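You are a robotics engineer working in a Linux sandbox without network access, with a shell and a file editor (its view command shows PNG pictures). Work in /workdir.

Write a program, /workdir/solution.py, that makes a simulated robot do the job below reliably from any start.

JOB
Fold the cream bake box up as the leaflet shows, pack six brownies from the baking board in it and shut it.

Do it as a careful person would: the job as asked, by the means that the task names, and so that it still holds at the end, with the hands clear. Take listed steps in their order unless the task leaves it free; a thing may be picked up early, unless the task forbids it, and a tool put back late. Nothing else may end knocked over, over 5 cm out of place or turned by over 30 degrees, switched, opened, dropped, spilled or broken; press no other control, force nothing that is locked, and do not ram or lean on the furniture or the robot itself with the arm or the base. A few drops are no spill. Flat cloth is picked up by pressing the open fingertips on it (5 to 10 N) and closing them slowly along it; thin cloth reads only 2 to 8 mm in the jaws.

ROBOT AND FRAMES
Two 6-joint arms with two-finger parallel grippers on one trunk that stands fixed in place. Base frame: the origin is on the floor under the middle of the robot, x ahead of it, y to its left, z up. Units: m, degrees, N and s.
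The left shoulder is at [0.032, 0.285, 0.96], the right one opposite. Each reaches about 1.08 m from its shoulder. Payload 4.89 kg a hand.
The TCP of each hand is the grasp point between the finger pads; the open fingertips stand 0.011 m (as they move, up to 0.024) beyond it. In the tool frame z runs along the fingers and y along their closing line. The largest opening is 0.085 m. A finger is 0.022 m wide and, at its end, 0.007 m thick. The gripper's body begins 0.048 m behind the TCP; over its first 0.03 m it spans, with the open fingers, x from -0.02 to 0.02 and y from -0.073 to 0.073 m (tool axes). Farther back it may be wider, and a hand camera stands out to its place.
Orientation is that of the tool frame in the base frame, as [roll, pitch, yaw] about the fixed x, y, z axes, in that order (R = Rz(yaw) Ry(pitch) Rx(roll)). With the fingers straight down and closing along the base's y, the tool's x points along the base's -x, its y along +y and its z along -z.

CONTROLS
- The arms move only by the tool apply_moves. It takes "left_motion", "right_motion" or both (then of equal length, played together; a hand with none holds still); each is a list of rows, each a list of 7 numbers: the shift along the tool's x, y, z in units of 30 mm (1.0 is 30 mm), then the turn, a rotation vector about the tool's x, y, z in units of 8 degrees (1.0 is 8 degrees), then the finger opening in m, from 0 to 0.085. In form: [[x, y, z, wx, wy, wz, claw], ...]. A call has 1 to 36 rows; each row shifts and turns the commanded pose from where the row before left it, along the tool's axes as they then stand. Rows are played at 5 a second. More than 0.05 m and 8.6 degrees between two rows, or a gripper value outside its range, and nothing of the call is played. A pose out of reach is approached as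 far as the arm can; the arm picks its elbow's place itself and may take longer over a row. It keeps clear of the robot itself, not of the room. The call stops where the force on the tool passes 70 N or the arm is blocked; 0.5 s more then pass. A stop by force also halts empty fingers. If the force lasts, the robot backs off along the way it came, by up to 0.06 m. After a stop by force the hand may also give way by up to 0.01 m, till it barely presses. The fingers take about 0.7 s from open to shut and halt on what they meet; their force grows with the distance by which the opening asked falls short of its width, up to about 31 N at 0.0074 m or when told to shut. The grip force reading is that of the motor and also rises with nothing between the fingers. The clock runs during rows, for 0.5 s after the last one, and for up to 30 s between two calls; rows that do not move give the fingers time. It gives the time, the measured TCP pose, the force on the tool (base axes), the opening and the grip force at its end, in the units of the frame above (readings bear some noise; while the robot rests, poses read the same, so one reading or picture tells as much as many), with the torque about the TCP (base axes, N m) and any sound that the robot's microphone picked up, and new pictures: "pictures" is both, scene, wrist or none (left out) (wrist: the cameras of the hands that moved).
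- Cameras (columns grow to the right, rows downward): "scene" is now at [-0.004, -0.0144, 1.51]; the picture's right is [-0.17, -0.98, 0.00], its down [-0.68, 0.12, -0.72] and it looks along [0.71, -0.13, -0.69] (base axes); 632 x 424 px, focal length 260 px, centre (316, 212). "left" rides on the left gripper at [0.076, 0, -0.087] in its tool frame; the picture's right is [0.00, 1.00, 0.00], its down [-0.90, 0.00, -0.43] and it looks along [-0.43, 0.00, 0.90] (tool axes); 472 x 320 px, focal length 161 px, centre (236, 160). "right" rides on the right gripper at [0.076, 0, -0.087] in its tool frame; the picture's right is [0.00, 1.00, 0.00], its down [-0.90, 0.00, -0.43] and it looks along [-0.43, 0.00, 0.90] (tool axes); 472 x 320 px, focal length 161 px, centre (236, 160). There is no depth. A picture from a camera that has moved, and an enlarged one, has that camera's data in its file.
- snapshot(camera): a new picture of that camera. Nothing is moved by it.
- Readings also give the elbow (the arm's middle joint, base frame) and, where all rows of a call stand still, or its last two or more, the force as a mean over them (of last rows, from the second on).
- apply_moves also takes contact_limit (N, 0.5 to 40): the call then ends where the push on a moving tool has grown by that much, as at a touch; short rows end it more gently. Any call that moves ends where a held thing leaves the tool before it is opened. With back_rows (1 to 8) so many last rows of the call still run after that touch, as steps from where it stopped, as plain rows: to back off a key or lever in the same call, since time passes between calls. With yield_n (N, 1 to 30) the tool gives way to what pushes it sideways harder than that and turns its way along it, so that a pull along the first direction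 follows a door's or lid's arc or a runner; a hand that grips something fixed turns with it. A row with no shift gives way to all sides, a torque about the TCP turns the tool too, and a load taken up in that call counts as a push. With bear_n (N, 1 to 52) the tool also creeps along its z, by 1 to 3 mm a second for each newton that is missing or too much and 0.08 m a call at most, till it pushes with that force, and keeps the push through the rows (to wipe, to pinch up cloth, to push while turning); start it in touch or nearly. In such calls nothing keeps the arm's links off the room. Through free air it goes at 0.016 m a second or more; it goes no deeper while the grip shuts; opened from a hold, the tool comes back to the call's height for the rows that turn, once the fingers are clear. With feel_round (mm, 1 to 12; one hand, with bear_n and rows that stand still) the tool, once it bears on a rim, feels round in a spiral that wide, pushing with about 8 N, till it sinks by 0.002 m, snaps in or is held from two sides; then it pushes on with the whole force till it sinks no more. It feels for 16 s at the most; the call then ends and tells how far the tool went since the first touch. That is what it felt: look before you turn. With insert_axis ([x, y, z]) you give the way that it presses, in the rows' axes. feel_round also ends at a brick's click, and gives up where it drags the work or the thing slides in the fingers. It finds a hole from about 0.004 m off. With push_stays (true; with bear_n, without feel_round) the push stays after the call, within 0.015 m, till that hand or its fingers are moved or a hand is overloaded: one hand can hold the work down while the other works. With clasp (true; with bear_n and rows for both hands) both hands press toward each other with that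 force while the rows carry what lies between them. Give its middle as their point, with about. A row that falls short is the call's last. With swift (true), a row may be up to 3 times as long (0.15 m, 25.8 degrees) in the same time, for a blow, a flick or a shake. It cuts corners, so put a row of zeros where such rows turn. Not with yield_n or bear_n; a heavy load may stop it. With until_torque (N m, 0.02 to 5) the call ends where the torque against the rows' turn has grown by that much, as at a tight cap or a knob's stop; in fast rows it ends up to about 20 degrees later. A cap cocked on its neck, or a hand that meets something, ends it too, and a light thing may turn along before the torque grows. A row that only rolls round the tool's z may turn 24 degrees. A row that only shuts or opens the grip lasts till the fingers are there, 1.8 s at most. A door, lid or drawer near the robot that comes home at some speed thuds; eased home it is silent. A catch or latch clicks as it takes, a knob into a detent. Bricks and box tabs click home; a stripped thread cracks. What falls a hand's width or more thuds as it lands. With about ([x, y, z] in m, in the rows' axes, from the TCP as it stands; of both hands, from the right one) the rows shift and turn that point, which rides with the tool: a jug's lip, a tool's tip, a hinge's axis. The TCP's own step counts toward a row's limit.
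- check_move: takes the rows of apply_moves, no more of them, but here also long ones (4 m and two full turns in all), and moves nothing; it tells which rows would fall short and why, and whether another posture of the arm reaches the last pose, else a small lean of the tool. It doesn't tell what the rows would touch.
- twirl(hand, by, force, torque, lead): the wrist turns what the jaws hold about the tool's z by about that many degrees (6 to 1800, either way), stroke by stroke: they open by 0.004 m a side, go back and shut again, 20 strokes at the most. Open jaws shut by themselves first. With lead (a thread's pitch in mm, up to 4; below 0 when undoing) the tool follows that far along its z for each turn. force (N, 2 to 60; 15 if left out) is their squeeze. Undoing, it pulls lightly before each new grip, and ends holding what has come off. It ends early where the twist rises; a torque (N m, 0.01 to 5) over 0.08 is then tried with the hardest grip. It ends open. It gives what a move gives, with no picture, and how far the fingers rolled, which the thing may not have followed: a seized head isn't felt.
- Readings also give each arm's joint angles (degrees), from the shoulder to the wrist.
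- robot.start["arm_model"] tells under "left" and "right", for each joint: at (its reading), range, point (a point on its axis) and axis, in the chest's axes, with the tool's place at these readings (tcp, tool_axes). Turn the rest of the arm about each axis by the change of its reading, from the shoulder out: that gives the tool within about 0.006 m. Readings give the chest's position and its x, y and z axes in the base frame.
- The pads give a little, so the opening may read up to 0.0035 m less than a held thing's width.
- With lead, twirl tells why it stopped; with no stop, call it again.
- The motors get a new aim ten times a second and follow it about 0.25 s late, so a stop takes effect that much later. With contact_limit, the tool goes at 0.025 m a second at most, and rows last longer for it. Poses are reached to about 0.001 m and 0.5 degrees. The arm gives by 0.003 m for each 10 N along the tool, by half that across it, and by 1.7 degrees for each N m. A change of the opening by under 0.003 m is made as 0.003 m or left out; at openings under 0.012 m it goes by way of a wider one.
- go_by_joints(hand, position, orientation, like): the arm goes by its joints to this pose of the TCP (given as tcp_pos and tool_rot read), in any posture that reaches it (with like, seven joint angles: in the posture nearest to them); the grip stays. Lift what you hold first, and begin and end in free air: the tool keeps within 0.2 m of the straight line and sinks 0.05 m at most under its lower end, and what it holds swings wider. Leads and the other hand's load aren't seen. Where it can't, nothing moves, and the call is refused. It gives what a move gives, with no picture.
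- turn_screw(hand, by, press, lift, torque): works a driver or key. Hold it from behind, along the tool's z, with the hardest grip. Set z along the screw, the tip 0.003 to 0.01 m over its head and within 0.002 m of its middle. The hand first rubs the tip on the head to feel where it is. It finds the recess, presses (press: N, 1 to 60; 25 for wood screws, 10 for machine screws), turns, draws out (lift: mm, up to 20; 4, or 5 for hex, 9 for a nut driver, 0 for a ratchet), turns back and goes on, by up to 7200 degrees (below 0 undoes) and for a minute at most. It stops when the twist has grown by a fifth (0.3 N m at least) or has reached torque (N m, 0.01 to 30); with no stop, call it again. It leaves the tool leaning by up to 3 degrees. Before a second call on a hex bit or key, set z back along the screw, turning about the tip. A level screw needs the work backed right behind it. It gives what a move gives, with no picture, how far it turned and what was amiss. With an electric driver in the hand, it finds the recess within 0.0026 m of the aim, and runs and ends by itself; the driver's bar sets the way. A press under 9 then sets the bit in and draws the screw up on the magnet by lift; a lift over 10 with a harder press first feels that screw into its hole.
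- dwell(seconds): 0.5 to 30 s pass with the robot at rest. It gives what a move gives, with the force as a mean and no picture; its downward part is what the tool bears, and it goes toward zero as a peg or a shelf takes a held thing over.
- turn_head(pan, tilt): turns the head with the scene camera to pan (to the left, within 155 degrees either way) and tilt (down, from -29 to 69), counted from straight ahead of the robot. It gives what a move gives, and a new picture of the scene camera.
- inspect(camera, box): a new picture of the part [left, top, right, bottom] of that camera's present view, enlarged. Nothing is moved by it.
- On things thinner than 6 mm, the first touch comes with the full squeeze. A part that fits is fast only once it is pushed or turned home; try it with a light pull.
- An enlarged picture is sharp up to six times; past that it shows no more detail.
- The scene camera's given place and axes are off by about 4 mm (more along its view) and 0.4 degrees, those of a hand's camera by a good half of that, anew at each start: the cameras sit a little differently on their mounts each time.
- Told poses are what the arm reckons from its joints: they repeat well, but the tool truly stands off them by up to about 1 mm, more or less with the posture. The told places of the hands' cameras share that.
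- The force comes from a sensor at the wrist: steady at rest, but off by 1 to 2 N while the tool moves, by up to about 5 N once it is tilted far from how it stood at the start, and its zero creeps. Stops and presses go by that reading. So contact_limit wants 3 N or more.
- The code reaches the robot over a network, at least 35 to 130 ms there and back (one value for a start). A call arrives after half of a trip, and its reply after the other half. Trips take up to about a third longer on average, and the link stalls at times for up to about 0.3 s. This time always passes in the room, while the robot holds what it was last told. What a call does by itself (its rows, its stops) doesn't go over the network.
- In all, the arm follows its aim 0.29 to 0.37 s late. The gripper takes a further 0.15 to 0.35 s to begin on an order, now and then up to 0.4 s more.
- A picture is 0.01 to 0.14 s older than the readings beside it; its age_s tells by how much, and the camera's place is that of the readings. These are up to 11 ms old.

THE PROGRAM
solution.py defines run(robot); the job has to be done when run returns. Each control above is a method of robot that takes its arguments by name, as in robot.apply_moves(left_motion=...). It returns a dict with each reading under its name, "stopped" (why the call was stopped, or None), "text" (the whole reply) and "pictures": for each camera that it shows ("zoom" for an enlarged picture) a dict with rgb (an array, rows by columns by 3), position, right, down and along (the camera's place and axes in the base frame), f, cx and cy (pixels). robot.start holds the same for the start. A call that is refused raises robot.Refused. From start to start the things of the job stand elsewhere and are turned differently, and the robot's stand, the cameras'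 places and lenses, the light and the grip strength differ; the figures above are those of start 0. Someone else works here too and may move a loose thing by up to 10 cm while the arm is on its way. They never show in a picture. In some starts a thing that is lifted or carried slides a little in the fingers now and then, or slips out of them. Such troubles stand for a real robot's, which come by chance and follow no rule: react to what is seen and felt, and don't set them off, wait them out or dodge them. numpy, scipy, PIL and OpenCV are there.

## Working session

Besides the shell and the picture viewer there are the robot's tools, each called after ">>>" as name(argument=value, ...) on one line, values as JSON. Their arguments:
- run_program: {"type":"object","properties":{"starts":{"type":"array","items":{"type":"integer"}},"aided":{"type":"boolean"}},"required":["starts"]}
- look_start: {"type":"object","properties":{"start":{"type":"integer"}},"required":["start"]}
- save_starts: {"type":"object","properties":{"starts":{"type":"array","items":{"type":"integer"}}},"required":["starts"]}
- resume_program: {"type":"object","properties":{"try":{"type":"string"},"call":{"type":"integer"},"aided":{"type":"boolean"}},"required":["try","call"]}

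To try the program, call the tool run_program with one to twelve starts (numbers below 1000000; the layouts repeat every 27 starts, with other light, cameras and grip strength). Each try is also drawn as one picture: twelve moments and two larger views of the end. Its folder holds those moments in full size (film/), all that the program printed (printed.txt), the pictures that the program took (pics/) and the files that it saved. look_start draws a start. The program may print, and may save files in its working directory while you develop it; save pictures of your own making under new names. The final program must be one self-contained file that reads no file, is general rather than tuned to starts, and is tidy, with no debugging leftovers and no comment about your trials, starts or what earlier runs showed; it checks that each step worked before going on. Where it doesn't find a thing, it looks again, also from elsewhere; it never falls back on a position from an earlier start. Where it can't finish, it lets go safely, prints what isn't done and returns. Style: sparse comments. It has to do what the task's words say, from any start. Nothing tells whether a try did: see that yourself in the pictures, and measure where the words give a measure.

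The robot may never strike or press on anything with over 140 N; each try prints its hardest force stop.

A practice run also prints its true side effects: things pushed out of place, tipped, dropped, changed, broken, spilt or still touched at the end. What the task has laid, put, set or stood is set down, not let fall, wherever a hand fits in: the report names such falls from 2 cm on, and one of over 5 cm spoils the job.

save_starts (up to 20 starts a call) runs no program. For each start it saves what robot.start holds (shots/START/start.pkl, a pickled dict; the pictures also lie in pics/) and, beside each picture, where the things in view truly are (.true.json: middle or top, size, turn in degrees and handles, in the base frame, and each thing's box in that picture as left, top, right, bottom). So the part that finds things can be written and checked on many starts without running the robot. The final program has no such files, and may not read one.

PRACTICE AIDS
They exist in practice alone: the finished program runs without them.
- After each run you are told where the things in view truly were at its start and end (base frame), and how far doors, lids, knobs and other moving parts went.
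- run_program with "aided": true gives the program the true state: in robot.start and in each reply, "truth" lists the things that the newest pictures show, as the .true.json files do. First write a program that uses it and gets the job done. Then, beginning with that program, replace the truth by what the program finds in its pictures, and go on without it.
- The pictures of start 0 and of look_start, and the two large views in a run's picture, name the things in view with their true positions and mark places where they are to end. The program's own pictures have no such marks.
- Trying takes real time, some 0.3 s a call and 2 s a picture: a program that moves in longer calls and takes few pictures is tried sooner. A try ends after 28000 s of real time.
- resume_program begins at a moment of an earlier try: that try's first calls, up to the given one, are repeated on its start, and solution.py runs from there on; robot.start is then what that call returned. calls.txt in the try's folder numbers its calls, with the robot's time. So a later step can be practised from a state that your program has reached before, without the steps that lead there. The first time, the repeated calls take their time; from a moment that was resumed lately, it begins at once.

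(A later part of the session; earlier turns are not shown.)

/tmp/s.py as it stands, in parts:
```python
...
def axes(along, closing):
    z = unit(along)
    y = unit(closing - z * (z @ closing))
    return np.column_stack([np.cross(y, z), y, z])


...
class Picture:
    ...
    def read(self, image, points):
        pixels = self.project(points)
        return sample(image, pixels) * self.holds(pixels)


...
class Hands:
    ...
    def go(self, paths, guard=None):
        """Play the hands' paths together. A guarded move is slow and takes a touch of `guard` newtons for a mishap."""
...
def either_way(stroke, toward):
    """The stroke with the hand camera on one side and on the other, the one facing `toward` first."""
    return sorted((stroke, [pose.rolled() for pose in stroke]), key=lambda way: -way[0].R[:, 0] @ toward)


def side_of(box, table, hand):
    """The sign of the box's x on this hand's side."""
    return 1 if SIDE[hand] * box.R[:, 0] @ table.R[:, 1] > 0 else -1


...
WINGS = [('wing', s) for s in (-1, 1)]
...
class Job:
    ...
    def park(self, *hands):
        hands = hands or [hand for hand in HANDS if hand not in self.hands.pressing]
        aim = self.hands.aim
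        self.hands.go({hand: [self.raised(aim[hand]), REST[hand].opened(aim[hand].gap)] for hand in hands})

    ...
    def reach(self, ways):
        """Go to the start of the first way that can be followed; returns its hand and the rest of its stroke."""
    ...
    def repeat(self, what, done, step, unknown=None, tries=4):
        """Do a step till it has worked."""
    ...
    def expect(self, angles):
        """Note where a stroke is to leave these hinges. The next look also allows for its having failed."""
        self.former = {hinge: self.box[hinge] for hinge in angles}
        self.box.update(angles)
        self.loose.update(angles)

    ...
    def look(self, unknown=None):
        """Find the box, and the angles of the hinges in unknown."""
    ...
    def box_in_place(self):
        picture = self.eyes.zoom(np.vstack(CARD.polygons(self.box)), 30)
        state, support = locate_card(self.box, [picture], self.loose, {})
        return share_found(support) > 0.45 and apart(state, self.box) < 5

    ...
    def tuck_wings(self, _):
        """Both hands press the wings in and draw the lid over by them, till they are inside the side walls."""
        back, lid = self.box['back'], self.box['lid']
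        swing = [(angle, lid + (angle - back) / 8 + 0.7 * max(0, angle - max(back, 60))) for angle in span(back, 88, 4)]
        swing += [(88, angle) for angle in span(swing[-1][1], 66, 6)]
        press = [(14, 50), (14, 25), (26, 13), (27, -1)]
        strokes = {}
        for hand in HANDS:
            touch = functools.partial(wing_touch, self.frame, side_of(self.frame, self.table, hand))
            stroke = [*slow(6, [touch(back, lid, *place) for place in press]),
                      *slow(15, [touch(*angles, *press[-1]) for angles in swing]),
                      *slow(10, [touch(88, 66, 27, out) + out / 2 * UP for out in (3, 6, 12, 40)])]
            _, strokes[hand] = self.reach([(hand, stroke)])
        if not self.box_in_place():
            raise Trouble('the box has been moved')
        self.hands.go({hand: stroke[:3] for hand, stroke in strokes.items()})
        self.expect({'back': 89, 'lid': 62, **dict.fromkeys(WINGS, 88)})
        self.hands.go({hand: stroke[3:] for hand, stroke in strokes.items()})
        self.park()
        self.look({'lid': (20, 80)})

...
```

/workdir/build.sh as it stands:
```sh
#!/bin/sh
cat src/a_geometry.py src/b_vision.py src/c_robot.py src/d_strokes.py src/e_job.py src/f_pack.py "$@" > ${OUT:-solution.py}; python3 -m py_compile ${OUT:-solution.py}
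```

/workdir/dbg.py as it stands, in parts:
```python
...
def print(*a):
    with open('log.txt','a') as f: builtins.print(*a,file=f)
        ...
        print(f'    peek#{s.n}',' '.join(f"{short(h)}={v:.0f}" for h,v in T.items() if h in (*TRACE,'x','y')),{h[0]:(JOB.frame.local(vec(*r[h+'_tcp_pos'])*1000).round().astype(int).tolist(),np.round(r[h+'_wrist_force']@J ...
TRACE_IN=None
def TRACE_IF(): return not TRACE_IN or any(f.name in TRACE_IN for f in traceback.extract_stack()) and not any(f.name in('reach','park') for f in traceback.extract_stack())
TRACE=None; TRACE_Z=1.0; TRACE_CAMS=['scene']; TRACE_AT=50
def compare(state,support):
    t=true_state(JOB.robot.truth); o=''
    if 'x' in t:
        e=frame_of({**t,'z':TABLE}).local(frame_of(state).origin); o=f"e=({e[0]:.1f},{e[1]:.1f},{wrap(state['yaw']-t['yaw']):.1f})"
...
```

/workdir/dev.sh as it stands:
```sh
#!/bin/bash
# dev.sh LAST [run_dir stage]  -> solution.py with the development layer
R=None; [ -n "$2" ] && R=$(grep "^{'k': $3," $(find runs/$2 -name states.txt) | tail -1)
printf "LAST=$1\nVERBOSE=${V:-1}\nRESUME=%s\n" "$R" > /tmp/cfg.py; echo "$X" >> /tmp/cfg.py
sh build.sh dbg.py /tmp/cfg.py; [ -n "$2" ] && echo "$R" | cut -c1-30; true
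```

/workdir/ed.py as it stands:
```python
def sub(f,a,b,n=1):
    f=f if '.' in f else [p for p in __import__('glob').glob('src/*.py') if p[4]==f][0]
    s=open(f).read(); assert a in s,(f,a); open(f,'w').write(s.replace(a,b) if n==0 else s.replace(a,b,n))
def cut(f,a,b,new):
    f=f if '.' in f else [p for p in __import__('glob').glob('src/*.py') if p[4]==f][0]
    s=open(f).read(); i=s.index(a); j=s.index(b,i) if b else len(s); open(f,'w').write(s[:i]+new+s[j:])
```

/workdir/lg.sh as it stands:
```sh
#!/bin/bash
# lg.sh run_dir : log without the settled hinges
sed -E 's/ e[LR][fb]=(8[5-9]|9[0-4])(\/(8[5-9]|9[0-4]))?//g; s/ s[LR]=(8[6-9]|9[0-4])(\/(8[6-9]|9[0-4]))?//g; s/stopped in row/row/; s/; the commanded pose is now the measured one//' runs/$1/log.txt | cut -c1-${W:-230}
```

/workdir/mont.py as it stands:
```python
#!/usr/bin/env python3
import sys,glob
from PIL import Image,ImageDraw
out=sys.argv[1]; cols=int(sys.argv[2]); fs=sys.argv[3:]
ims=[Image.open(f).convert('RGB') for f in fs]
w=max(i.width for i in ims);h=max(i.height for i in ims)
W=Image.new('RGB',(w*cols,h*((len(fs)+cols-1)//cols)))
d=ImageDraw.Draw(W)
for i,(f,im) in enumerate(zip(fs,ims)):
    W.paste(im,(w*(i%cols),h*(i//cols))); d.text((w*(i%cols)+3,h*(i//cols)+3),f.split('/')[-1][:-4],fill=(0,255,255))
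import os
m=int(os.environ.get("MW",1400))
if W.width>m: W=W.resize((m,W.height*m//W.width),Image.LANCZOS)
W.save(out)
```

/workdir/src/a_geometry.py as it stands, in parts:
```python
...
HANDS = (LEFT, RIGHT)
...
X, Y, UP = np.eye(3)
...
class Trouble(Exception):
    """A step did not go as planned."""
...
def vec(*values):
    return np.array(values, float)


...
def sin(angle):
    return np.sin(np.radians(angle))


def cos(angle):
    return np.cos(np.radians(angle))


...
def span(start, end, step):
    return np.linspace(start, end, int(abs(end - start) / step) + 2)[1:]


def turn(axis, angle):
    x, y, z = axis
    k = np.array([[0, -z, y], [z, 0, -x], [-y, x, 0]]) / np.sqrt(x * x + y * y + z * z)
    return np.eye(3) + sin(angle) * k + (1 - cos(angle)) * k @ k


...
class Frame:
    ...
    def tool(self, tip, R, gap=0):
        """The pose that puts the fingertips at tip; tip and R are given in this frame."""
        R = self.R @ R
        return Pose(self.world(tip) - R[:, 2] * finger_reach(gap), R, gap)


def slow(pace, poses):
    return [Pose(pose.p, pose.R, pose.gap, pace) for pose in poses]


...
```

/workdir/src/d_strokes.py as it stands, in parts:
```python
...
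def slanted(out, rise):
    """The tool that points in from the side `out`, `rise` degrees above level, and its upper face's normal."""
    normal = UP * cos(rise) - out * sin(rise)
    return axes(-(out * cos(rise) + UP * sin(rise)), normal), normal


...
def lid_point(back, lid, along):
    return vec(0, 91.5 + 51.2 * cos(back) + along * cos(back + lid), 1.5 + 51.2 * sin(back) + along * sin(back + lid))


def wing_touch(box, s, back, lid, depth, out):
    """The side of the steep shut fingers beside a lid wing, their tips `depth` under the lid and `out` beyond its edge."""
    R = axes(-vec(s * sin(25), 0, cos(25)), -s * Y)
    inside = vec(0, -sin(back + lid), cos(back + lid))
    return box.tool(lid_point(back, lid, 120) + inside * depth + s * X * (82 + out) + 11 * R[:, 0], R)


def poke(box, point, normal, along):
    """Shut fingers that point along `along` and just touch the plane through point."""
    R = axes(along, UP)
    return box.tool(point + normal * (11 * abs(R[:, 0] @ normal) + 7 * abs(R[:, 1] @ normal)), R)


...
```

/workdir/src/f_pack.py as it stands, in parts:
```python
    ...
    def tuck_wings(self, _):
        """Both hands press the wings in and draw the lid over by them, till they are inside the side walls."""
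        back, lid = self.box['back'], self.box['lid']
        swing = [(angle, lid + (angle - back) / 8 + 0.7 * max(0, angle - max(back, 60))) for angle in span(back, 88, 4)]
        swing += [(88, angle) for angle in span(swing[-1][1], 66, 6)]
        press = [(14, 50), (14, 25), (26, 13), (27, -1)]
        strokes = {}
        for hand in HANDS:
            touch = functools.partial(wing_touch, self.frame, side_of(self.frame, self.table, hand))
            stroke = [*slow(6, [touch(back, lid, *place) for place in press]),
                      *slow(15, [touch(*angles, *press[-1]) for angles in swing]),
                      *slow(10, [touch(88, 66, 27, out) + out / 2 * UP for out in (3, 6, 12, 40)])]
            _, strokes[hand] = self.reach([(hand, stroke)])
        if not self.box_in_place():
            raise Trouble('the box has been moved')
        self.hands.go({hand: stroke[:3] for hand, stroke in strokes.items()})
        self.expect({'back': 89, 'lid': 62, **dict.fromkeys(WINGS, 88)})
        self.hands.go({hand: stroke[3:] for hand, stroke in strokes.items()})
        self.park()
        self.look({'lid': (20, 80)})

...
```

```bash
cd /workdir && tail -32 runs/029_start2/log.txt | cut -c1-230; echo; head -24 runs/030_start2/log.txt | cut -c1-230; sed -n '/^def run/,$p' runs/029_start2/solution.py | cut -c1-220
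```

```text
grip 46 t=428 | r tip[-396.7 -91.4 15.1] err[ 0.7 1.7 -1.9] F[-0. -0.3 -0.4] g46.8/3.6
placed t=432 | r tip[-33.1 -46.5 13.2] err[ 0.5 -0.5 2.6] F[-0.2 1.1 7.7] g47.3/3.6
open t=434 | r tip[-32.8 -46.4 12.9] err[ 0.9 -0.3 2.4] F[1.9 0.2 7.6] g55.9/0.9
grip 46 t=441 | r tip[-289.7 -59. 14.5] err[ 0.6 0.4 -2.4] F[-0.1 -0.1 -1.4] g46.4/3.5
placed t=445 | r tip[-32.5 0.7 11.7] err[ 1.1 -0.3 1.3] F[ 0.5 -0.1 5.2] g46.4/3.9
open t=446 | r tip[-32.3 0.5 11.4] err[ 1.4 -0.4 1.1] F[ 1.5 -0.1 6. ] g55.2/0.8
grip 46 t=452 | r tip[-214.5 -93.7 15.5] err[ 1.1 -0. -1.2] F[-0.4 -1.6 1.2] g44.9/5.7
placed t=456 | r tip[-32.4 47.5 8.3] err[ 1.2 -0.4 -1.9] F[ 1.2 -0.3 0. ] g44.9/5.0
open t=458 | r tip[-31.9 47.8 9.1] err[ 1.7 -0.1 -1.3] F[ 1. -1. 2.9] g55.6/1.0
  peek packed box[0.745, 0.004, 0.741],91.0,0 bw=31 l=-2 lbe=91 lf=80 lfe=90 llw=46 ls=89
[([29.0, -45.0, 14.0], 180.0), ([33.0, 3.0, 14.0], -179.0), ([35.0, 48.0, 14.0], -180.0), ([-41.0, -48.0, 14.0], -179.0), ([-37.0, 1.0, 14.0], -179.0), ([-34.0, 47.0, 14.0], -180.0)]
  peek packed box[0.745, 0.004, 0.741],91.0,0 bw=31 l=-2 lbe=91 lf=80 lfe=90 llw=46 ls=89
   F [129.8 -93.2   0. ] 90.6
wings t=467 | l tip[ 86.1 222.6 116.9] err[ 0.6 0.6 -0.8] F[ 2.4 -0.7 -3.7] g0.0/29.0 | r tip[-84.6 221.3 115.6] err[ 0.9 -0.5 -2.1] F[-1.3 0.6 0.5] g0.0/28.4
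  peek  box[0.745, 0.004, 0.741],90.0,0 bw=30 l=-1 lbe=91 lf=80 llw=90 ls=89 rbe=92 rlw=91
      lid@[135.8  27. ] bw~30 lid flap@[286.8 110. ]
at (np.float64(60.0), np.float64(3.25)) t=470 | l tip[ 85.1 149.3 164. ] err[-0.4 0.9 -0.5] F[ 1.2 0.2 -2.9] g0.0/29.0 | r tip[-84.4 148. 162.4] err[ 1.1 -0.2 -2.2] F[-0.1 0.2 0.9] g0.0/28.6
  peek  box[0.746, 0.004, 0.741],91.0,0 bw=54 l=3 lbe=91 lf=80 llw=91 ls=89 rbe=92 rlw=91
      lid@[119.8  43. ] bw~56 lid flap@[213.9 188. ]
at (np.float64(88.0), np.float64(6.75)) t=473 | l tip[ 85. 56.1 168.9] err[-0.5 1. -0.4] F[ 0.5 0.9 -2.2] g0.0/29.1 | r tip[-85.1 55.2 167.8] err[ 0.3 0.3 -1.6] F[-0.5 -1. 1.7] g0.0/28.8
  peek  box[0.746, 0.004, 0.741],91.0,0 bw=80 l=8 lbe=91 lf=80 llw=90 ls=89 rbe=92 rlw=92 rs=91
      lid@[98.8 52. ] bw~82 lid flap@[102.8 225. ]
at (88, np.float64(30.0)) t=475 | l tip[ 85.2 10.6 144. ] err[-0.3 0.6 -0.3] F[ 1.4 -1.5 -3. ] g0.0/29.5 | r tip[-85.4 9.6 142.6] err[ 0. -0.2 -1.8] F[0.3 0.4 1.7] g0.0/28.9
  peek  box[0.746, 0.004, 0.741],91.0,0 l=18 lbe=91 lf=80 llw=90 ls=89 rbe=92 rlw=91 rs=91 wt=89
      lid@[89.8 52. ] bw~92 lid flap@[ 35.8 217. ]
at (88, np.float64(45.0)) t=476 | l tip[ 85.2 -11.4 119.5] err[-0.3 0.9 0.1] F[ 1.9 0.6 -2.1] g0.0/29.4 | r tip[-85.8 -12.6 117.8] err[-0.3 -0. -1.7] F[ 0.2 -0.6 1.6] g0.0/28.9
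  peek  box[0.746, 0.004, 0.741],91.0,0 l=33 lbe=91 lf=80 llw=89 ls=89 rbe=92 rlw=92 rs=91 wt=89
      lid@[89.8 52. ] bw~92 lid flap@[ -6.2 197. ]
at (88, np.float64(58.0)) t=478 | l tip[ 85. -25.3 93.7] err[-0.5 0.6 -0. ] F[ 1.1 -0.7 -3.4] g0.0/29.2 | r tip[-85.3 -26.1 92. ] err[ 0.1 0. -1.8] F[ 0.5 -1. 2.1] g0.0/28.5
  peek  box[0.746, 0.004, 0.741],91.0,0 iw=90 l=47 lbe=91 lf=80 llw=90 ls=89 rlw=92 rs=91 wt=89
      lid@[89.8 52. ] bw~92 lid flap@[-37.2 170. ]
356.71712040901184

deep t=480 | l tip[ 85.7 -33.7 65.6] err[ 0.2 -0.3 -0.1] F[ 0.9 -0.8 -3.1] g0.0/29.0 | r tip[-85.5 -33.7 66. ] err[ 0. -0.3 0.2] F[ 0.3 -1.3 2.3] g0.0/28.5
  peek  box[0.747, 0.004, 0.741],91.0,0 iw=90 l=60 lbe=91 lf=80 llw=90 ls=89 rlw=91 rs=91 wt=89
      lid@[89.3 52. ] bw~92 lid flap@[-60.7 138. ]
rel t=482 | l tip[115.1 -33.1 79.7] err[-0.4 0.2 -1. ] F[-1.5 -0.8 -3.9] g0.0/29.3 | r tip[-114.8 -33.3 80.7] err[ 0.7 0.2 -0.1] F[ 3.1 -0.5 0.2] g0.0/28.4
  peek  box[0.747, 0.004, 0.741],91.0,0 l=60 lbe=91 lf=80 llw=87 ls=89 rbe=92 rlw=88 rs=90 wt=89
      lid@[89.3 52. ] bw~92 lid flap@[-60.7 139. ]
  peek  box[0.754, -0.007, 0.741],85.0,0 bw=90 iw=90 l=60 lf=80 llw=87 ls=89 rlw=88 rs=90 wt=89
      lid@[82.3 52. ] bw~100 lid flap@[-66.5 138. ]
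top t=487 | l tip[ 39.6 -105.2 127.9] err[-0.4 0.5 -1.2] F[-0.3 -1. -3.6] g0.0/29.1 | r tip[-14.7 -32.2 107. ] err[0.2 0.3 0.5] F[ 2.5 -0.2 2.3] g0.0/28.6
  peek  box[0.754, -0.007, 0.741],86.0,0 bw=90 iw=90 l=67 lf=80 llw=87 ls=89 rlw=88 rs=90 wt=89
      lid@[82.3 52. ] bw~100 lid flap@[-76.5 119. ]
flap t=490 | l tip[ 39.8 -85.6 95.4] err[-0.2 -0.5 -0.4] F[-0.4 -2.5 -1.8] g0.0/29.0 | r tip[-14.8 -32.5 106.4] err[ 0.1 -0. -0. ] F[ 1.8 -0.8 0.4] g0.0/28.4
  peek  box[0.743, -0.01, 0.741],89.0,0 bw=90 iw=90 l=69 lf=97 llw=87 ls=89 rlw=88 rs=90 wt=89
      lid@[94.4 52. ] bw~87 lid flap@[-67.5 113. ]
in 76 t=492 | l tip[ 39.6 -89.7 76.1] err[-0.4 -0.5 -1. ] F[-0.5 -1.6 -2.7] g0.0/28.8 | r tip[-14.5 -37.8 93.2] err[ 0.3 -0.3 0.5] F[ 2.2 -1.3 1.3] g0.0/28.4
  peek  box[0.743, -0.01, 0.741],89.0,0 bw=90 iw=90 l=75 lf=98 llw=87 ls=89 rlw=88 rs=90 wt=89
      lid@[93.4 52. ] bw~88 lid flap@[-73.5  97. ]
in 79 t=493 | l tip[ 39.6 -91.2 67. ] err[-0.5 -0.7 -0.5] F[-0.4 -2.4 -2.8] g0.0/29.4 | r tip[-14.8 -39.4 85.5] err[ 0.1 0.1 -0.1] F[ 2. -0.3 0.8] g0.0/28.1
  peek  box[0.743, -0.01, 0.741],89.0,0 bw=90 iw=90 l=78 lf=97 llw=88 ls=89 rlw=88 rs=90 wt=89
      lid@[93.4 52. ] bw~88 lid flap@[-75.5  88. ]
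  peek  box[0.743, -0.01, 0.741],89.0,0 bw=90 iw=90 l=78 lf=96 llw=88 ls=89 rlw=88 rs=90 wt=89
      lid@[93.4 52. ] bw~88 lid flap@[-75.5  88. ]
down 86 t=498 | l tip[ 99.9 -105.9 125.3] err[-0.1 -0.5 -0.9] F[-1.2 -0.6 -4.1] g0.0/28.7 | r tip[-14.9 -42.4 68.8] err[-0. 0.2 0.1] F[ 2.6 -1. 2. ] g0.0/28.5
  peek  box[0.743, -0.01, 0.741],89.0,0 bw=90 iw=90 l=84 lf=94 llw=88 ls=89 rlw=88 rs=90 wt=89
def run(robot):
    s=j=Job(robot,Frame(615,97,0)); b=j.b
    s.lid_up()
    O=[(h,w,f,l) for l in(0,20,-20) for h in(LEFT,RIGHT) for w in 'LR' for f in(0,1)]
    j.carry(130,-90,90,O)
    b.go(right=s.T.tip((-100,-480,250),DOWN,70))
    r=peek(b,A(840,-300,760),'board',50)
    C=[t for t in r['truth'] if t['name']=='brownie']; print(len(C))
    slots=[(x,y) for x in(33.5,-33.5) for y in(-46,1,48)]; g=46
    for t,sl in zip(C,slots):
        p=A(*t['centre'])*1000; yaw=(t['yaw']+90)%180-90
        lean=15
        K=lambda g,z: s.cake_pose(p,yaw,lean,g,754+z)
        b.go(right=[s.raised(RIGHT,120),K(68,100),K(68,30),K(68,12),K(68,0)])
        b.go(right=[K(g,0)]*4); b.log(f'grip {g}',s.F,'r')
        Q=lambda g,z: s.cake_pose(s.F.pt((*sl,0)),s.F.yaw-90,lean,g,747.5+z)
        b.go(right=[K(g,15),K(g,90),Q(g,97),Q(g,25),Q(g,10),Q(g,3),Q(g,0),Q(g,0)]); b.log('placed',s.F,'r')
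        b.go(right=[Q(55.5,0)]*3); b.log('open',s.F,'r'); b.go(right=[Q(55.5,25),Q(55.5,100)],step=25)
    s.park(RIGHT); r=peek(b,s.F.pt((0,0,20)),'packed',50)
    print([(s.F.inv(A(*x['centre'])*1000).round().tolist(),x['yaw']) for x in r['truth'] if x['name']=='brownie'])
    s.locate('packed'); F=s.F
    def see(t=''): lid_state(peek(b,F.pt((0,40,70)),t,70),F)
    both=lambda f: {h:f(h,SIDE[h]) for h in(LEFT,RIGHT)}
    W=s.wing_pose
    b.go(**both(lambda h,sx: s.over(h,W(sx,34,0,45,out=25),170)))
    b.go(**both(lambda h,sx: [W(sx,34,0,a) for a in span(35,95,10)]),step=8); b.log('wings',F); see()
    for path in([(a,(a-34)/8) for a in span(34,60,6)],[(a,(a-34)/8) for a in span(60,88,6)],[(88,a) for a in span(7,30,6)],[(88,a) for a in span(30,45,6)],[(88,a) for a in span(45,58,6)]):
        b.go(**both(lambda h,sx: [W(sx,*p,95) for p in path]),step=15); b.log(f'at {path[-1]}',F); see()
    print(time.time()-T0)
```

```bash
cd /workdir; cat > /tmp/e.py <<'EOF'
from ed import *
cut('d','def wing_touch','def poke','''def wing_stroke(box, s, back, lid, wing):
    """One corner of the shut fingertips lifts the lid by its wing, presses the wing in and draws the lid over by it."""
    R, normal = slanted(s * X, 38)
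    R = R @ turn(UP, 32 * s)
    corner = max((R @ (x, y, 0) for x in (-11, 11) for y in (-7, 7)), key=lambda point: point @ normal)

    def at(back, lid, wing, away=0):
        inside = vec(0, -sin(back + lid), cos(back + lid))
        outside = s * X * sin(wing) - inside * cos(wing)
        point = lid_point(back, lid, 120) + s * X * 82.1 + 34 * (s * X * cos(wing) + inside * sin(wing))
        return box.tool(point + outside * (1.5 + away) - corner, R)

    upright = min(88, back + 33)
    lift = [at(back, lid, wing, 4), *(at(angle, lid, wing + 3) for angle in span(back, upright, 5))]
    press = [at(upright, lid, angle) for angle in span(wing + 3, 96, 8)]
    swing = [at(angle, lid + (angle - upright) / 3, 96) for angle in span(upright, 90, 4)]
    swing += [at(90, angle, 96) for angle in span(lid + (90 - upright) / 3, 64, 6)]
    leave = [at(90, 64, 96, away) + away / 2 * UP for away in (3, 6, 12, 40)]
    return [at(back, lid, wing, 14) + box.R @ X * s * 25, *slow(12, lift), *slow(6, press), *slow(12, swing), *slow(10, leave)]


''')
cut('f','''        back, lid = self.box['back'], self.box['lid']
        swing =''','''        self.park()
        self.look({'lid': (20, 80)})''','''        strokes = {}
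        for hand in HANDS:
            s = side_of(self.frame, self.table, hand)
            stroke = wing_stroke(self.frame, s, self.box['back'], self.box['lid'], self.box['wing', s])
            _, strokes[hand] = self.reach([(hand, way) for way in either_way(stroke, -self.table.R[:, 0])])
        if not self.box_in_place():
            raise Trouble('the box has been moved')
        self.expect({'back': 89, 'lid': 62, **dict.fromkeys(WINGS, 88)})
        self.hands.go(strokes)
''')
EOF
python3 /tmp/e.py; python3 - <<'EOF'
import numpy as np
np.set_printoptions(suppress=True,precision=1)
exec(open('/workdir/src/a_geometry.py').read()+open('/workdir/src/d_strokes.py').read())
for s in (1,-1):
    R,n=slanted(s*X,38); R=R@turn(UP,32*s)
    print(sorted([(round(float((R@(x,y,0))@n),1),list((R@(x,y,0)).round(1))) for x in(-11,11) for y in (-7,7)]), R[:,0])
    print([len(wing_stroke(Frame(0,0,0,0),s,39,2,w)) for w in (39,46)])
EOF
```

```text
[(-11.8, [np.float64(7.2), np.float64(5.6), np.float64(-9.3)]), (-0.1, [np.float64(0.1), np.float64(-13.0), np.float64(-0.1)]), (0.1, [np.float64(-0.1), np.float64(13.0), np.float64(0.1)]), (11.8, [np.float64(-7.2), np.float64(-5.6), np.float64(9.3)])] [-0.3 -0.8  0.4]
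[35, 34]
[(-11.8, [np.float64(-7.2), np.float64(5.6), np.float64(-9.3)]), (-0.1, [np.float64(-0.1), np.float64(-13.0), np.float64(-0.1)]), (0.1, [np.float64(0.1), np.float64(13.0), np.float64(0.1)]), (11.8, [np.float64(7.2), np.float64(-5.6), np.float64(9.3)])] [-0.3  0.8 -0.4]
[35, 34]
```

```bash
cd /workdir && python3 - <<'EOF'
from ed import *
sub('f','''            s = side_of(self.frame, self.table, hand)
            stroke = wing_stroke(self.frame, s, self.box['back'], self.box['lid'], self.box['wing', s])
''','''            stroke = wing_stroke(self.frame, side_of(self.frame, self.table, hand), self.box['back'], self.box['lid'],
                                 min(self.box[wing] for wing in WINGS))
''')
sub('dbg.py',"TRACE_IN=None\n","TRACE_IN=None\n_rep=Job.repeat\nTRIES=None\ndef repeat(j,what,done,step,unknown=None,tries=4): return _rep(j,what,done,step,unknown,TRIES or tries)\nJob.repeat=repeat\n")
EOF
export OMP_NUM_THREADS=1; python3 dry.py 2 5 14 17 | cut -c170-400; X="TRACE=['back','lid','flap',*WINGS]; ROWS=8; TRACE_Z=1.1; TRACE_IN=('tuck_wings','press_lid'); TRIES=1" bash dev.sh 9 036_start2 8
```

```text
pu=5 
cpu=5 
 r t=672 looks=78 cpu=7 sides:leaflet-33 e_lid:leaflet-49 shut:leaflet-34
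ooks=74 cpu=8 
{'k': 8, 'n': 387, 'box': {'x'
```

>>> resume_program(try="036_start2", call=387, aided=true)

```text
start 2: the program ran to its end; ended at 893 s after 72 calls; force stops 0; side effects: none; picture: runs/039_start2/film.png
truly, at the start (base frame, m): cream bake box middle [0.767, 0.048, 0.741], turned -14.0 degrees; brownie middle [0.909, -0.24, 0.761], turned 155.0 degrees; cream bake box inside top [0.768, 0.05, 0.743], turned -14.0 degrees; brownie middle [0.874, -0.315, 0.761], turned 155.0 degrees; brownie middle [0.77, -0.359, 0.761], turned 158.0 degrees; brownie middle [0.839, -0.39, 0.761], turned 155.0 degrees; brownie middle [0.805, -0.283, 0.761], turned 153.0 degrees; brownie middle [0.839, -0.208, 0.761], turned 151.0 degrees; cream bake box left side middle [0.659, 0.075, 0.741], turned to 0.0 degrees (shut 90.0, open 0.0); cream bake box left back ear middle [0.687, 0.189, 0.741], turned to 0.0 degrees (shut 90.0, open 0.0); cream bake box back wall middle [0.796, 0.162, 0.741], turned to -0.0 degrees (shut 90.0, open 0.0); cream bake box left front ear middle [0.63, -0.039, 0.741], turned to -0.0 degrees (shut 90.0, open 0.0); cream bake box left lid wing middle [0.725, 0.299, 0.741], turned to 0.0 degrees (shut 90.0, open 0.0); cream bake box lid middle [0.823, 0.271, 0.741], turned to 0.0 degrees (shut 90.0, open 0.0); cream bake box front wall middle [0.739, -0.065, 0.741], turned to -0.0 degrees (shut 90.0, open 0.0); cream bake box wall top middle [0.732, -0.093, 0.741], turned to -0.0 degrees (shut 90.0, open 0.0)
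truly, at the end (base frame, m): cream bake box middle [0.76, 0.046, 0.741], turned 89.0 degrees; brownie middle [0.806, 0.081, 0.754], turned 179.0 degrees; cream bake box inside top [0.758, 0.046, 0.743], turned 89.0 degrees; brownie middle [0.804, 0.013, 0.754], turned 179.0 degrees; brownie middle [0.753, 0.083, 0.754], turned 180.0 degrees; brownie middle [0.753, 0.015, 0.754], turned 179.0 degrees; brownie middle [0.706, 0.015, 0.754], turned 177.0 degrees; brownie middle [0.708, 0.085, 0.754], turned -180.0 degrees
truly, parts that move: cream bake box left side turns from 90 (shut) to 0 (open) degrees: 0 at the start, 0 to 89.5 on the way, 89.5 at the end; cream bake box left back ear turns from 90 (shut) to 0 (open) degrees: 0 at the start, 0 to 101.8 on the way, 91.9 at the end; cream bake box back wall turns from 90 (shut) to 0 (open) degrees: -0 at the start, -0 to 81.6 on the way, 44.7 at the end; cream bake box left front ear turns from 90 (shut) to 0 (open) degrees: -0 at the start, -0 to 89.6 on the way, 89.6 at the end; cream bake box left lid wing turns from 90 (shut) to 0 (open) degrees: 0 at the start, 0 to 40.2 on the way, 22.9 at the end; cream bake box lid turns from 90 (shut) to 0 (open) degrees: 0 at the start, -1.1 to 74.8 on the way, 37 at the end; cream bake box front wall turns from 90 (shut) to 0 (open) degrees: -0 at the start, -0 to 89.5 on the way, 89.5 at the end; cream bake box wall top turns from 90 (shut) to 0 (open) degrees: -0 at the start, -0 to 92.6 on the way, 92.6 at the end
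```

```bash
cd /workdir && R=$(ls runs | tail -1); W=200 bash lg.sh $R | tail -n +7 | head -50; python3 mont.py pics/m.png 4 $(ls runs/$R/peek_*.jpg | head -16)
```

```text
   #414 ! row 2 (left hand): left
  #424 t=848 here e=(2.3,-2.0,0.2) sup=0.90/205 d=0.6
    peek#426 wL=39 wR=39 lid=0 flap=88 back=52 x=740 y=41 {'l': ([134, 188, 153], [-2, 0, -3], 0), 'r': ([-135, 188, 152], [2, -1, 0], 0)}
    peek#428 wL=39 wR=39 lid=3 flap=88 back=69 x=739 y=41 {'l': ([134, 137, 175], [-2, 1, -4], 0), 'r': ([-135, 137, 173], [2, -1, 0], 0)}
    peek#430 wL=40 wR=39 lid=5 flap=88 back=82 x=739 y=43 {'l': ([106, 119, 180], [-2, 0, -3], 0), 'r': ([-107, 118, 179], [2, 0, 0], 0)}
    peek#432 wL=40 wR=39 lid=16 flap=88 x=747 y=44 {'l': ([106, 62, 177], [-2, 1, -3], 0), 'r': ([-107, 61, 176], [3, 1, 1], 0)}
    peek#434 wL=40 wR=39 lid=38 flap=88 x=755 y=45 {'l': ([107, 17, 154], [-1, 1, -3], 0), 'r': ([-107, 16, 152], [2, 0, 1], 0)}
    peek#436 wR=24 wL=22 lid=63 flap=88 x=756 y=46 {'l': ([106, -14, 116], [-1, 0, -3], 0), 'r': ([-108, -15, 114], [1, 0, 3], 0)}
   #437 force {'l': [-12, -13, 29], 'r': [-10, 15, 34]}
    peek#438 wR=8 wL=8 lid=75 flap=87 x=760 y=46 {'l': ([107, -24, 97], [-13, 12, 29], 0), 'r': ([-108, -25, 96], [15, 9, 34], 0)}
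    peek#440 wR=16 wL=16 lid=68 flap=86 x=760 y=47 {'l': ([146, -28, 97], [-3, 1, -1], 0), 'r': ([-147, -28, 95], [3, -1, 0], 0)}
  #443 t=874 find_box  sup=0.51/136 back=89 lid=30 flap=90 wL=88 wR=88
  #443 t=874 find_box  sup=0.45/107 back=38 lid=20 flap=90 wL=40 wR=39
  #446 t=876 find_box  sup=0.47/136 back=89 lid=32 flap=90 wL=88 wR=88
  #447 t=876 find_box  sup=0.35/155 back=38 lid=20 flap=90 wL=40 wR=39
  #449 t=876 find_box  sup=0.16/248 back=91 lid=69 flap=90 wL=88 wR=88
  #450 t=876 find_box  sup=0.27/180 back=38 lid=1 flap=91 wL=40 wR=39
  #458 t=891 find_box  sup=0.25/351 back=89 lid=64 flap=90 wL=88 wR=88
  #459 t=891 find_box  sup=0.56/275 back=39 lid=20 flap=90 wL=40 wR=39
STOP shut Trouble('tucking the wings in did not work')
== end #459 t=891 real=207
```

View /workdir/pics/m.png

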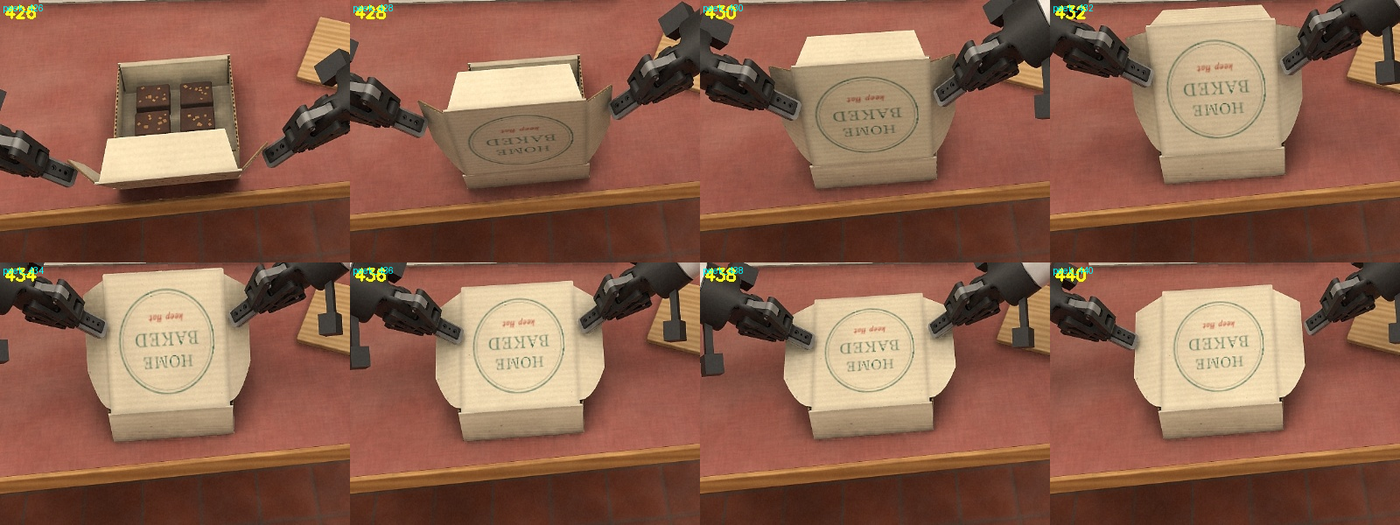

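```bash
cd /workdir; cat > /tmp/e.py <<'EOF'
from ed import *
cut('d','def wing_stroke','def poke','''def wing_stroke(box, s, back, lid, wing):
    """Upright shut fingers push a wing in by its edge, then their tips draw the lid over by it."""
    def at(back, lid, out, depth=29, tilt=25):
        R = axes(-vec(s * sin(tilt), 0, cos(tilt)), -s * Y)
        inside = vec(0, -sin(back + lid), cos(back + lid))
        return box.tool(lid_point(back, lid, 122) + inside * depth + s * X * (83.6 + out) + 11 * R[:, 0], R)

    def edge(angle, away=0):
        return at(back, lid, 42 * cos(angle) + away, 42 * sin(angle) - 13, 25 * np.clip((angle - 70) / 20, 0, 1))

    press = [*map(edge, span(wing - 8, 80, 8)), at(back, lid, -3)]
    swing = [at(angle, lid + (angle - back) / 8, -3) for angle in span(back, 90, 5)]
    swing += [at(90, angle, -3) for angle in span(lid + (90 - back) / 8, 66, 6)]
    leave = [at(90, 66, away) + away / 2 * UP for away in (3, 6, 12, 40)]
    return [edge(wing, 20), *slow(6, press), *slow(12, swing), *slow(10, leave)]


''')
sub('f',"self.reach([(hand, way) for way in either_way(stroke, -self.table.R[:, 0])])\n        if not self.box_in_place","self.reach([(hand, stroke)])\n        if not self.box_in_place")
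EOF
python3 /tmp/e.py; export OMP_NUM_THREADS=1; python3 dry.py 2 5 14 17 | cut -c150-400; X="TRACE=['back','lid','flap',*WINGS]; ROWS=8; TRACE_Z=1.1; TRACE_IN=('tuck_wings','press_lid'); TRIES=1" bash dev.sh 9 036_start2 8
```

```text
r l t=643 looks=74 cpu=5 
 r l t=642 looks=74 cpu=5 
2(-33,52)|r l3 l r l r t=675 looks=78 cpu=8 sides:leaflet-33 e_lid:leaflet-49 shut:leaflet-34
l r l r r l2 t=652 looks=74 cpu=8 
{'k': 8, 'n': 387, 'box': {'x'
```

>>> resume_program(try="036_start2", call=387, aided=true)

```text
start 2: the program ran to its end; ended at 915 s after 87 calls; force stops 0; side effects: none; picture: runs/040_start2/film.png
truly, at the start (base frame, m): cream bake box middle [0.767, 0.048, 0.741], turned -14.0 degrees; brownie middle [0.909, -0.24, 0.761], turned 155.0 degrees; cream bake box inside top [0.768, 0.05, 0.743], turned -14.0 degrees; brownie middle [0.874, -0.315, 0.761], turned 155.0 degrees; brownie middle [0.77, -0.359, 0.761], turned 158.0 degrees; brownie middle [0.839, -0.39, 0.761], turned 155.0 degrees; brownie middle [0.805, -0.283, 0.761], turned 153.0 degrees; brownie middle [0.839, -0.208, 0.761], turned 151.0 degrees; cream bake box left side middle [0.659, 0.075, 0.741], turned to 0.0 degrees (shut 90.0, open 0.0); cream bake box left back ear middle [0.687, 0.189, 0.741], turned to 0.0 degrees (shut 90.0, open 0.0); cream bake box back wall middle [0.796, 0.162, 0.741], turned to -0.0 degrees (shut 90.0, open 0.0); cream bake box left front ear middle [0.63, -0.039, 0.741], turned to -0.0 degrees (shut 90.0, open 0.0); cream bake box left lid wing middle [0.725, 0.299, 0.741], turned to 0.0 degrees (shut 90.0, open 0.0); cream bake box lid middle [0.823, 0.271, 0.741], turned to 0.0 degrees (shut 90.0, open 0.0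); cream bake box front wall middle [0.739, -0.065, 0.741], turned to -0.0 degrees (shut 90.0, open 0.0); cream bake box wall top middle [0.732, -0.093, 0.741], turned to -0.0 degrees (shut 90.0, open 0.0)
truly, at the end (base frame, m): cream bake box middle [0.74, 0.042, 0.741], turned 91.0 degrees; brownie middle [0.791, 0.079, 0.754], turned -179.0 degrees; cream bake box inside top [0.738, 0.042, 0.743], turned 91.0 degrees; brownie middle [0.791, 0.011, 0.754], turned -179.0 degrees; brownie middle [0.738, 0.078, 0.754], turned -178.0 degrees; brownie middle [0.74, 0.011, 0.754], turned -179.0 degrees; brownie middle [0.687, 0.009, 0.754], turned -180.0 degrees; brownie middle [0.685, 0.077, 0.754], turned -179.0 degrees
truly, parts that move: cream bake box left side turns from 90 (shut) to 0 (open) degrees: 0 at the start, 0 to 89.5 on the way, 89.5 at the end; cream bake box left back ear turns from 90 (shut) to 0 (open) degrees: 0 at the start, 0 to 90 on the way, 90 at the end; cream bake box back wall turns from 90 (shut) to 0 (open) degrees: -0 at the start, -0 to 90.5 on the way, 90.5 at the end; cream bake box left front ear turns from 90 (shut) to 0 (open) degrees: -0 at the start, -0 to 89.6 on the way, 89.6 at the end; cream bake box left lid wing turns from 90 (shut) to 0 (open) degrees: 0 at the start, 0 to 94.5 on the way, 87.9 at the end; cream bake box lid turns from 90 (shut) to 0 (open) degrees: 0 at the start, -1.1 to 91.7 on the way, 91.7 at the end; cream bake box front wall turns from 90 (shut) to 0 (open) degrees: -0 at the start, -0 to 89.5 on the way, 89.5 at the end; cream bake box wall top turns from 90 (shut) to 0 (open) degrees: -0 at the start, -0 to 92.6 on the way, 92.5 at the end
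```

```bash
cd /workdir && R=$(ls runs | tail -1); W=200 bash lg.sh $R | tail -n +5 | head -50; python3 mont.py pics/m.png 4 $(ls runs/$R/peek_*.jpg | head -16)
```

```text
  #413 t=830 find_box e=(1.9,-2.1,-0.1) sup=0.90/178 back=39/40 lid=3 flap=90 wL=40 wR=39
  #413 t=830 find_box e=(2.2,-1.9,0.0) sup=0.90/181 back=41/40 lid=1 flap=90 wL=40 wR=38
   #414 ! row 2 (left hand): left
  #424 t=850 here e=(2.3,-1.9,0.2) sup=0.87/188 d=0.1
    peek#426 wL=66 wR=65 flap=88 lid=2 back=40 x=739 y=41 {'l': ([111, 204, 160], [2, 2, 0], 0), 'r': ([-113, 204, 159], [-3, 0, 0], 0)}
    peek#428 wL=89 wR=87 flap=88 lid=3 back=40 x=739 y=40 {'l': ([103, 203, 157], [4, 1, -2], 0), 'r': ([-104, 202, 157], [-4, 1, 0], 0)}
    peek#430 wL=94 wR=92 flap=88 lid=4 back=57 x=739 y=40 {'l': ([101, 153, 184], [3, 2, -2], 0), 'r': ([-102, 152, 183], [-3, -1, 0], 0)}
    peek#432 wL=94 wR=92 flap=88 lid=6 x=739 y=41 {'l': ([101, 89, 194], [3, 1, -2], 0), 'r': ([-102, 88, 193], [-2, 0, 0], 0)}
    peek#434 wR=91 wL=94 flap=88 lid=14 x=741 y=41 {'l': ([101, 30, 181], [3, 1, -1], 0), 'r': ([-102, 30, 180], [-3, 0, 1], 0)}
    peek#436 wR=90 wL=94 flap=88 lid=36 x=741 y=41 {'l': ([102, -8, 148], [2, 0, -1], 0), 'r': ([-103, -9, 146], [-2, 0, 2], 0)}
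    peek#438 wR=90 wL=94 flap=88 lid=60 x=741 y=41 {'l': ([101, -31, 101], [2, 0, -2], 0), 'r': ([-103, -31, 100], [-2, 0, 1], 0)}
    peek#440 wR=88 wL=88 flap=88 lid=62 x=741 y=42 {'l': ([144, -32, 114], [-1, 1, -2], 0), 'r': ([-145, -32, 113], [2, 0, 0], 0)}
  #443 t=875 find_box  sup=0.94/165 back=88 lid=60 flap=90 wL=88 wR=88
  #443 t=875 find_box  sup=0.11/145 back=41 lid=1 flap=90 wL=40 wR=38
  #448 t=882 here e=(1.5,0.5,-0.0) sup=0.92/140 d=0.2
    peek#450 lid=68 flap=88 wL=88 wR=88 x=742 y=42 {'r': ([-29, -24, 126], [3, -1, 1], 0)}
    peek#455 lid=68 flap=102 wL=88 wR=88 x=741 y=42 {'l': ([57, -93, 113], [-2, -3, -2], 0), 'r': ([-29, -24, 125], [2, -1, 0], 0)}
    peek#457 lid=78 flap=98 wL=88 wR=88 x=740 y=42 {'l': ([57, -98, 84], [-1, -1, -3], 0), 'r': ([-29, -31, 104], [1, -2, 0], 0)}
    peek#459 lid=78 flap=96 wL=88 wR=88 x=740 y=42 {'l': ([125, -112, 104], [-2, 0, -4], 0), 'r': ([-29, -31, 104], [1, -1, 0], 0)}
    peek#462 lid=91 flap=89 wL=88 wR=88 x=740 y=42 {'r': ([-29, -36, 70], [2, -2, 4], 0)}
    peek#464 lid=91 flap=89 wL=88 wR=88 x=740 y=42 {'r': ([-29, -36, 70], [2, -2, 3], 0)}
    peek#466 lid=92 flap=89 wL=88 wR=88 x=740 y=42 {'r': ([-29, -36, 70], [2, -2, 3], 0)}
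    peek#468 lid=92 flap=89 wL=88 wR=88 x=740 y=42 {'r': ([-30, -36, 69], [2, -2, 3], 0)}
    peek#470 lid=92 flap=89 wL=88 wR=88 x=740 y=42 {'r': ([-30, -35, 99], [2, -1, 0], 0)}
  #474 t=915 find_box  sup=0.86/159 back=90 lid=86 flap=91 wL=88 wR=88 eRb=84
  #474 t=915 find_box  sup=0.85/155 back=90 lid=86 flap=91 wL=88 wR=88
== end #474 t=915 real=248
```

View /workdir/pics/m.png

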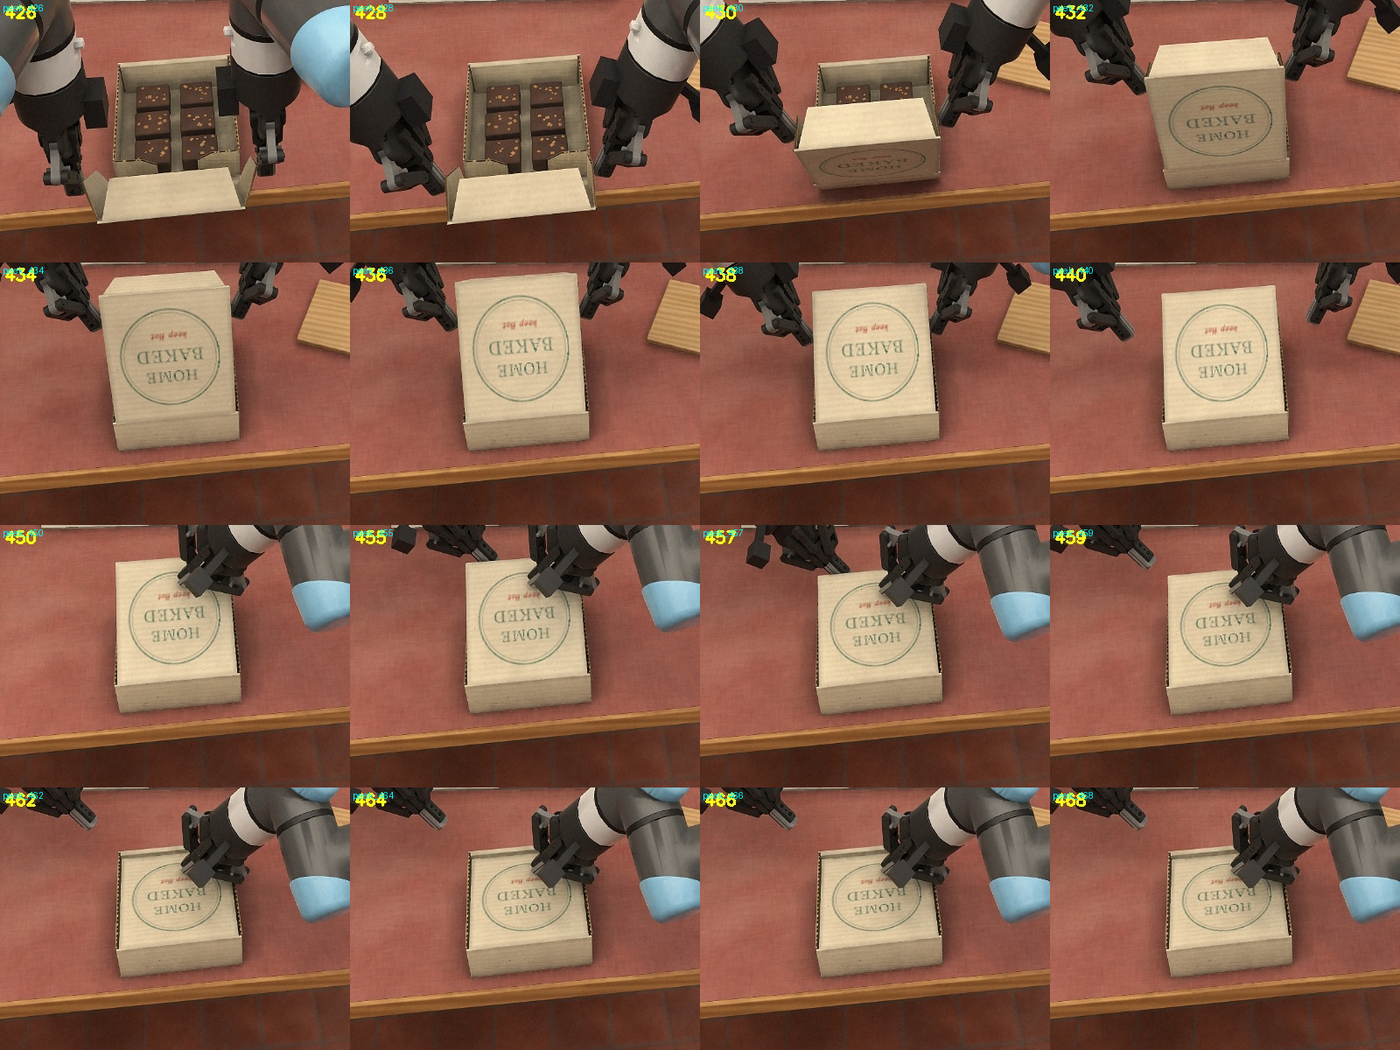

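```bash
cd /workdir; cp -r src src_040; bash dev.sh 9
```

```text
(no output)
```

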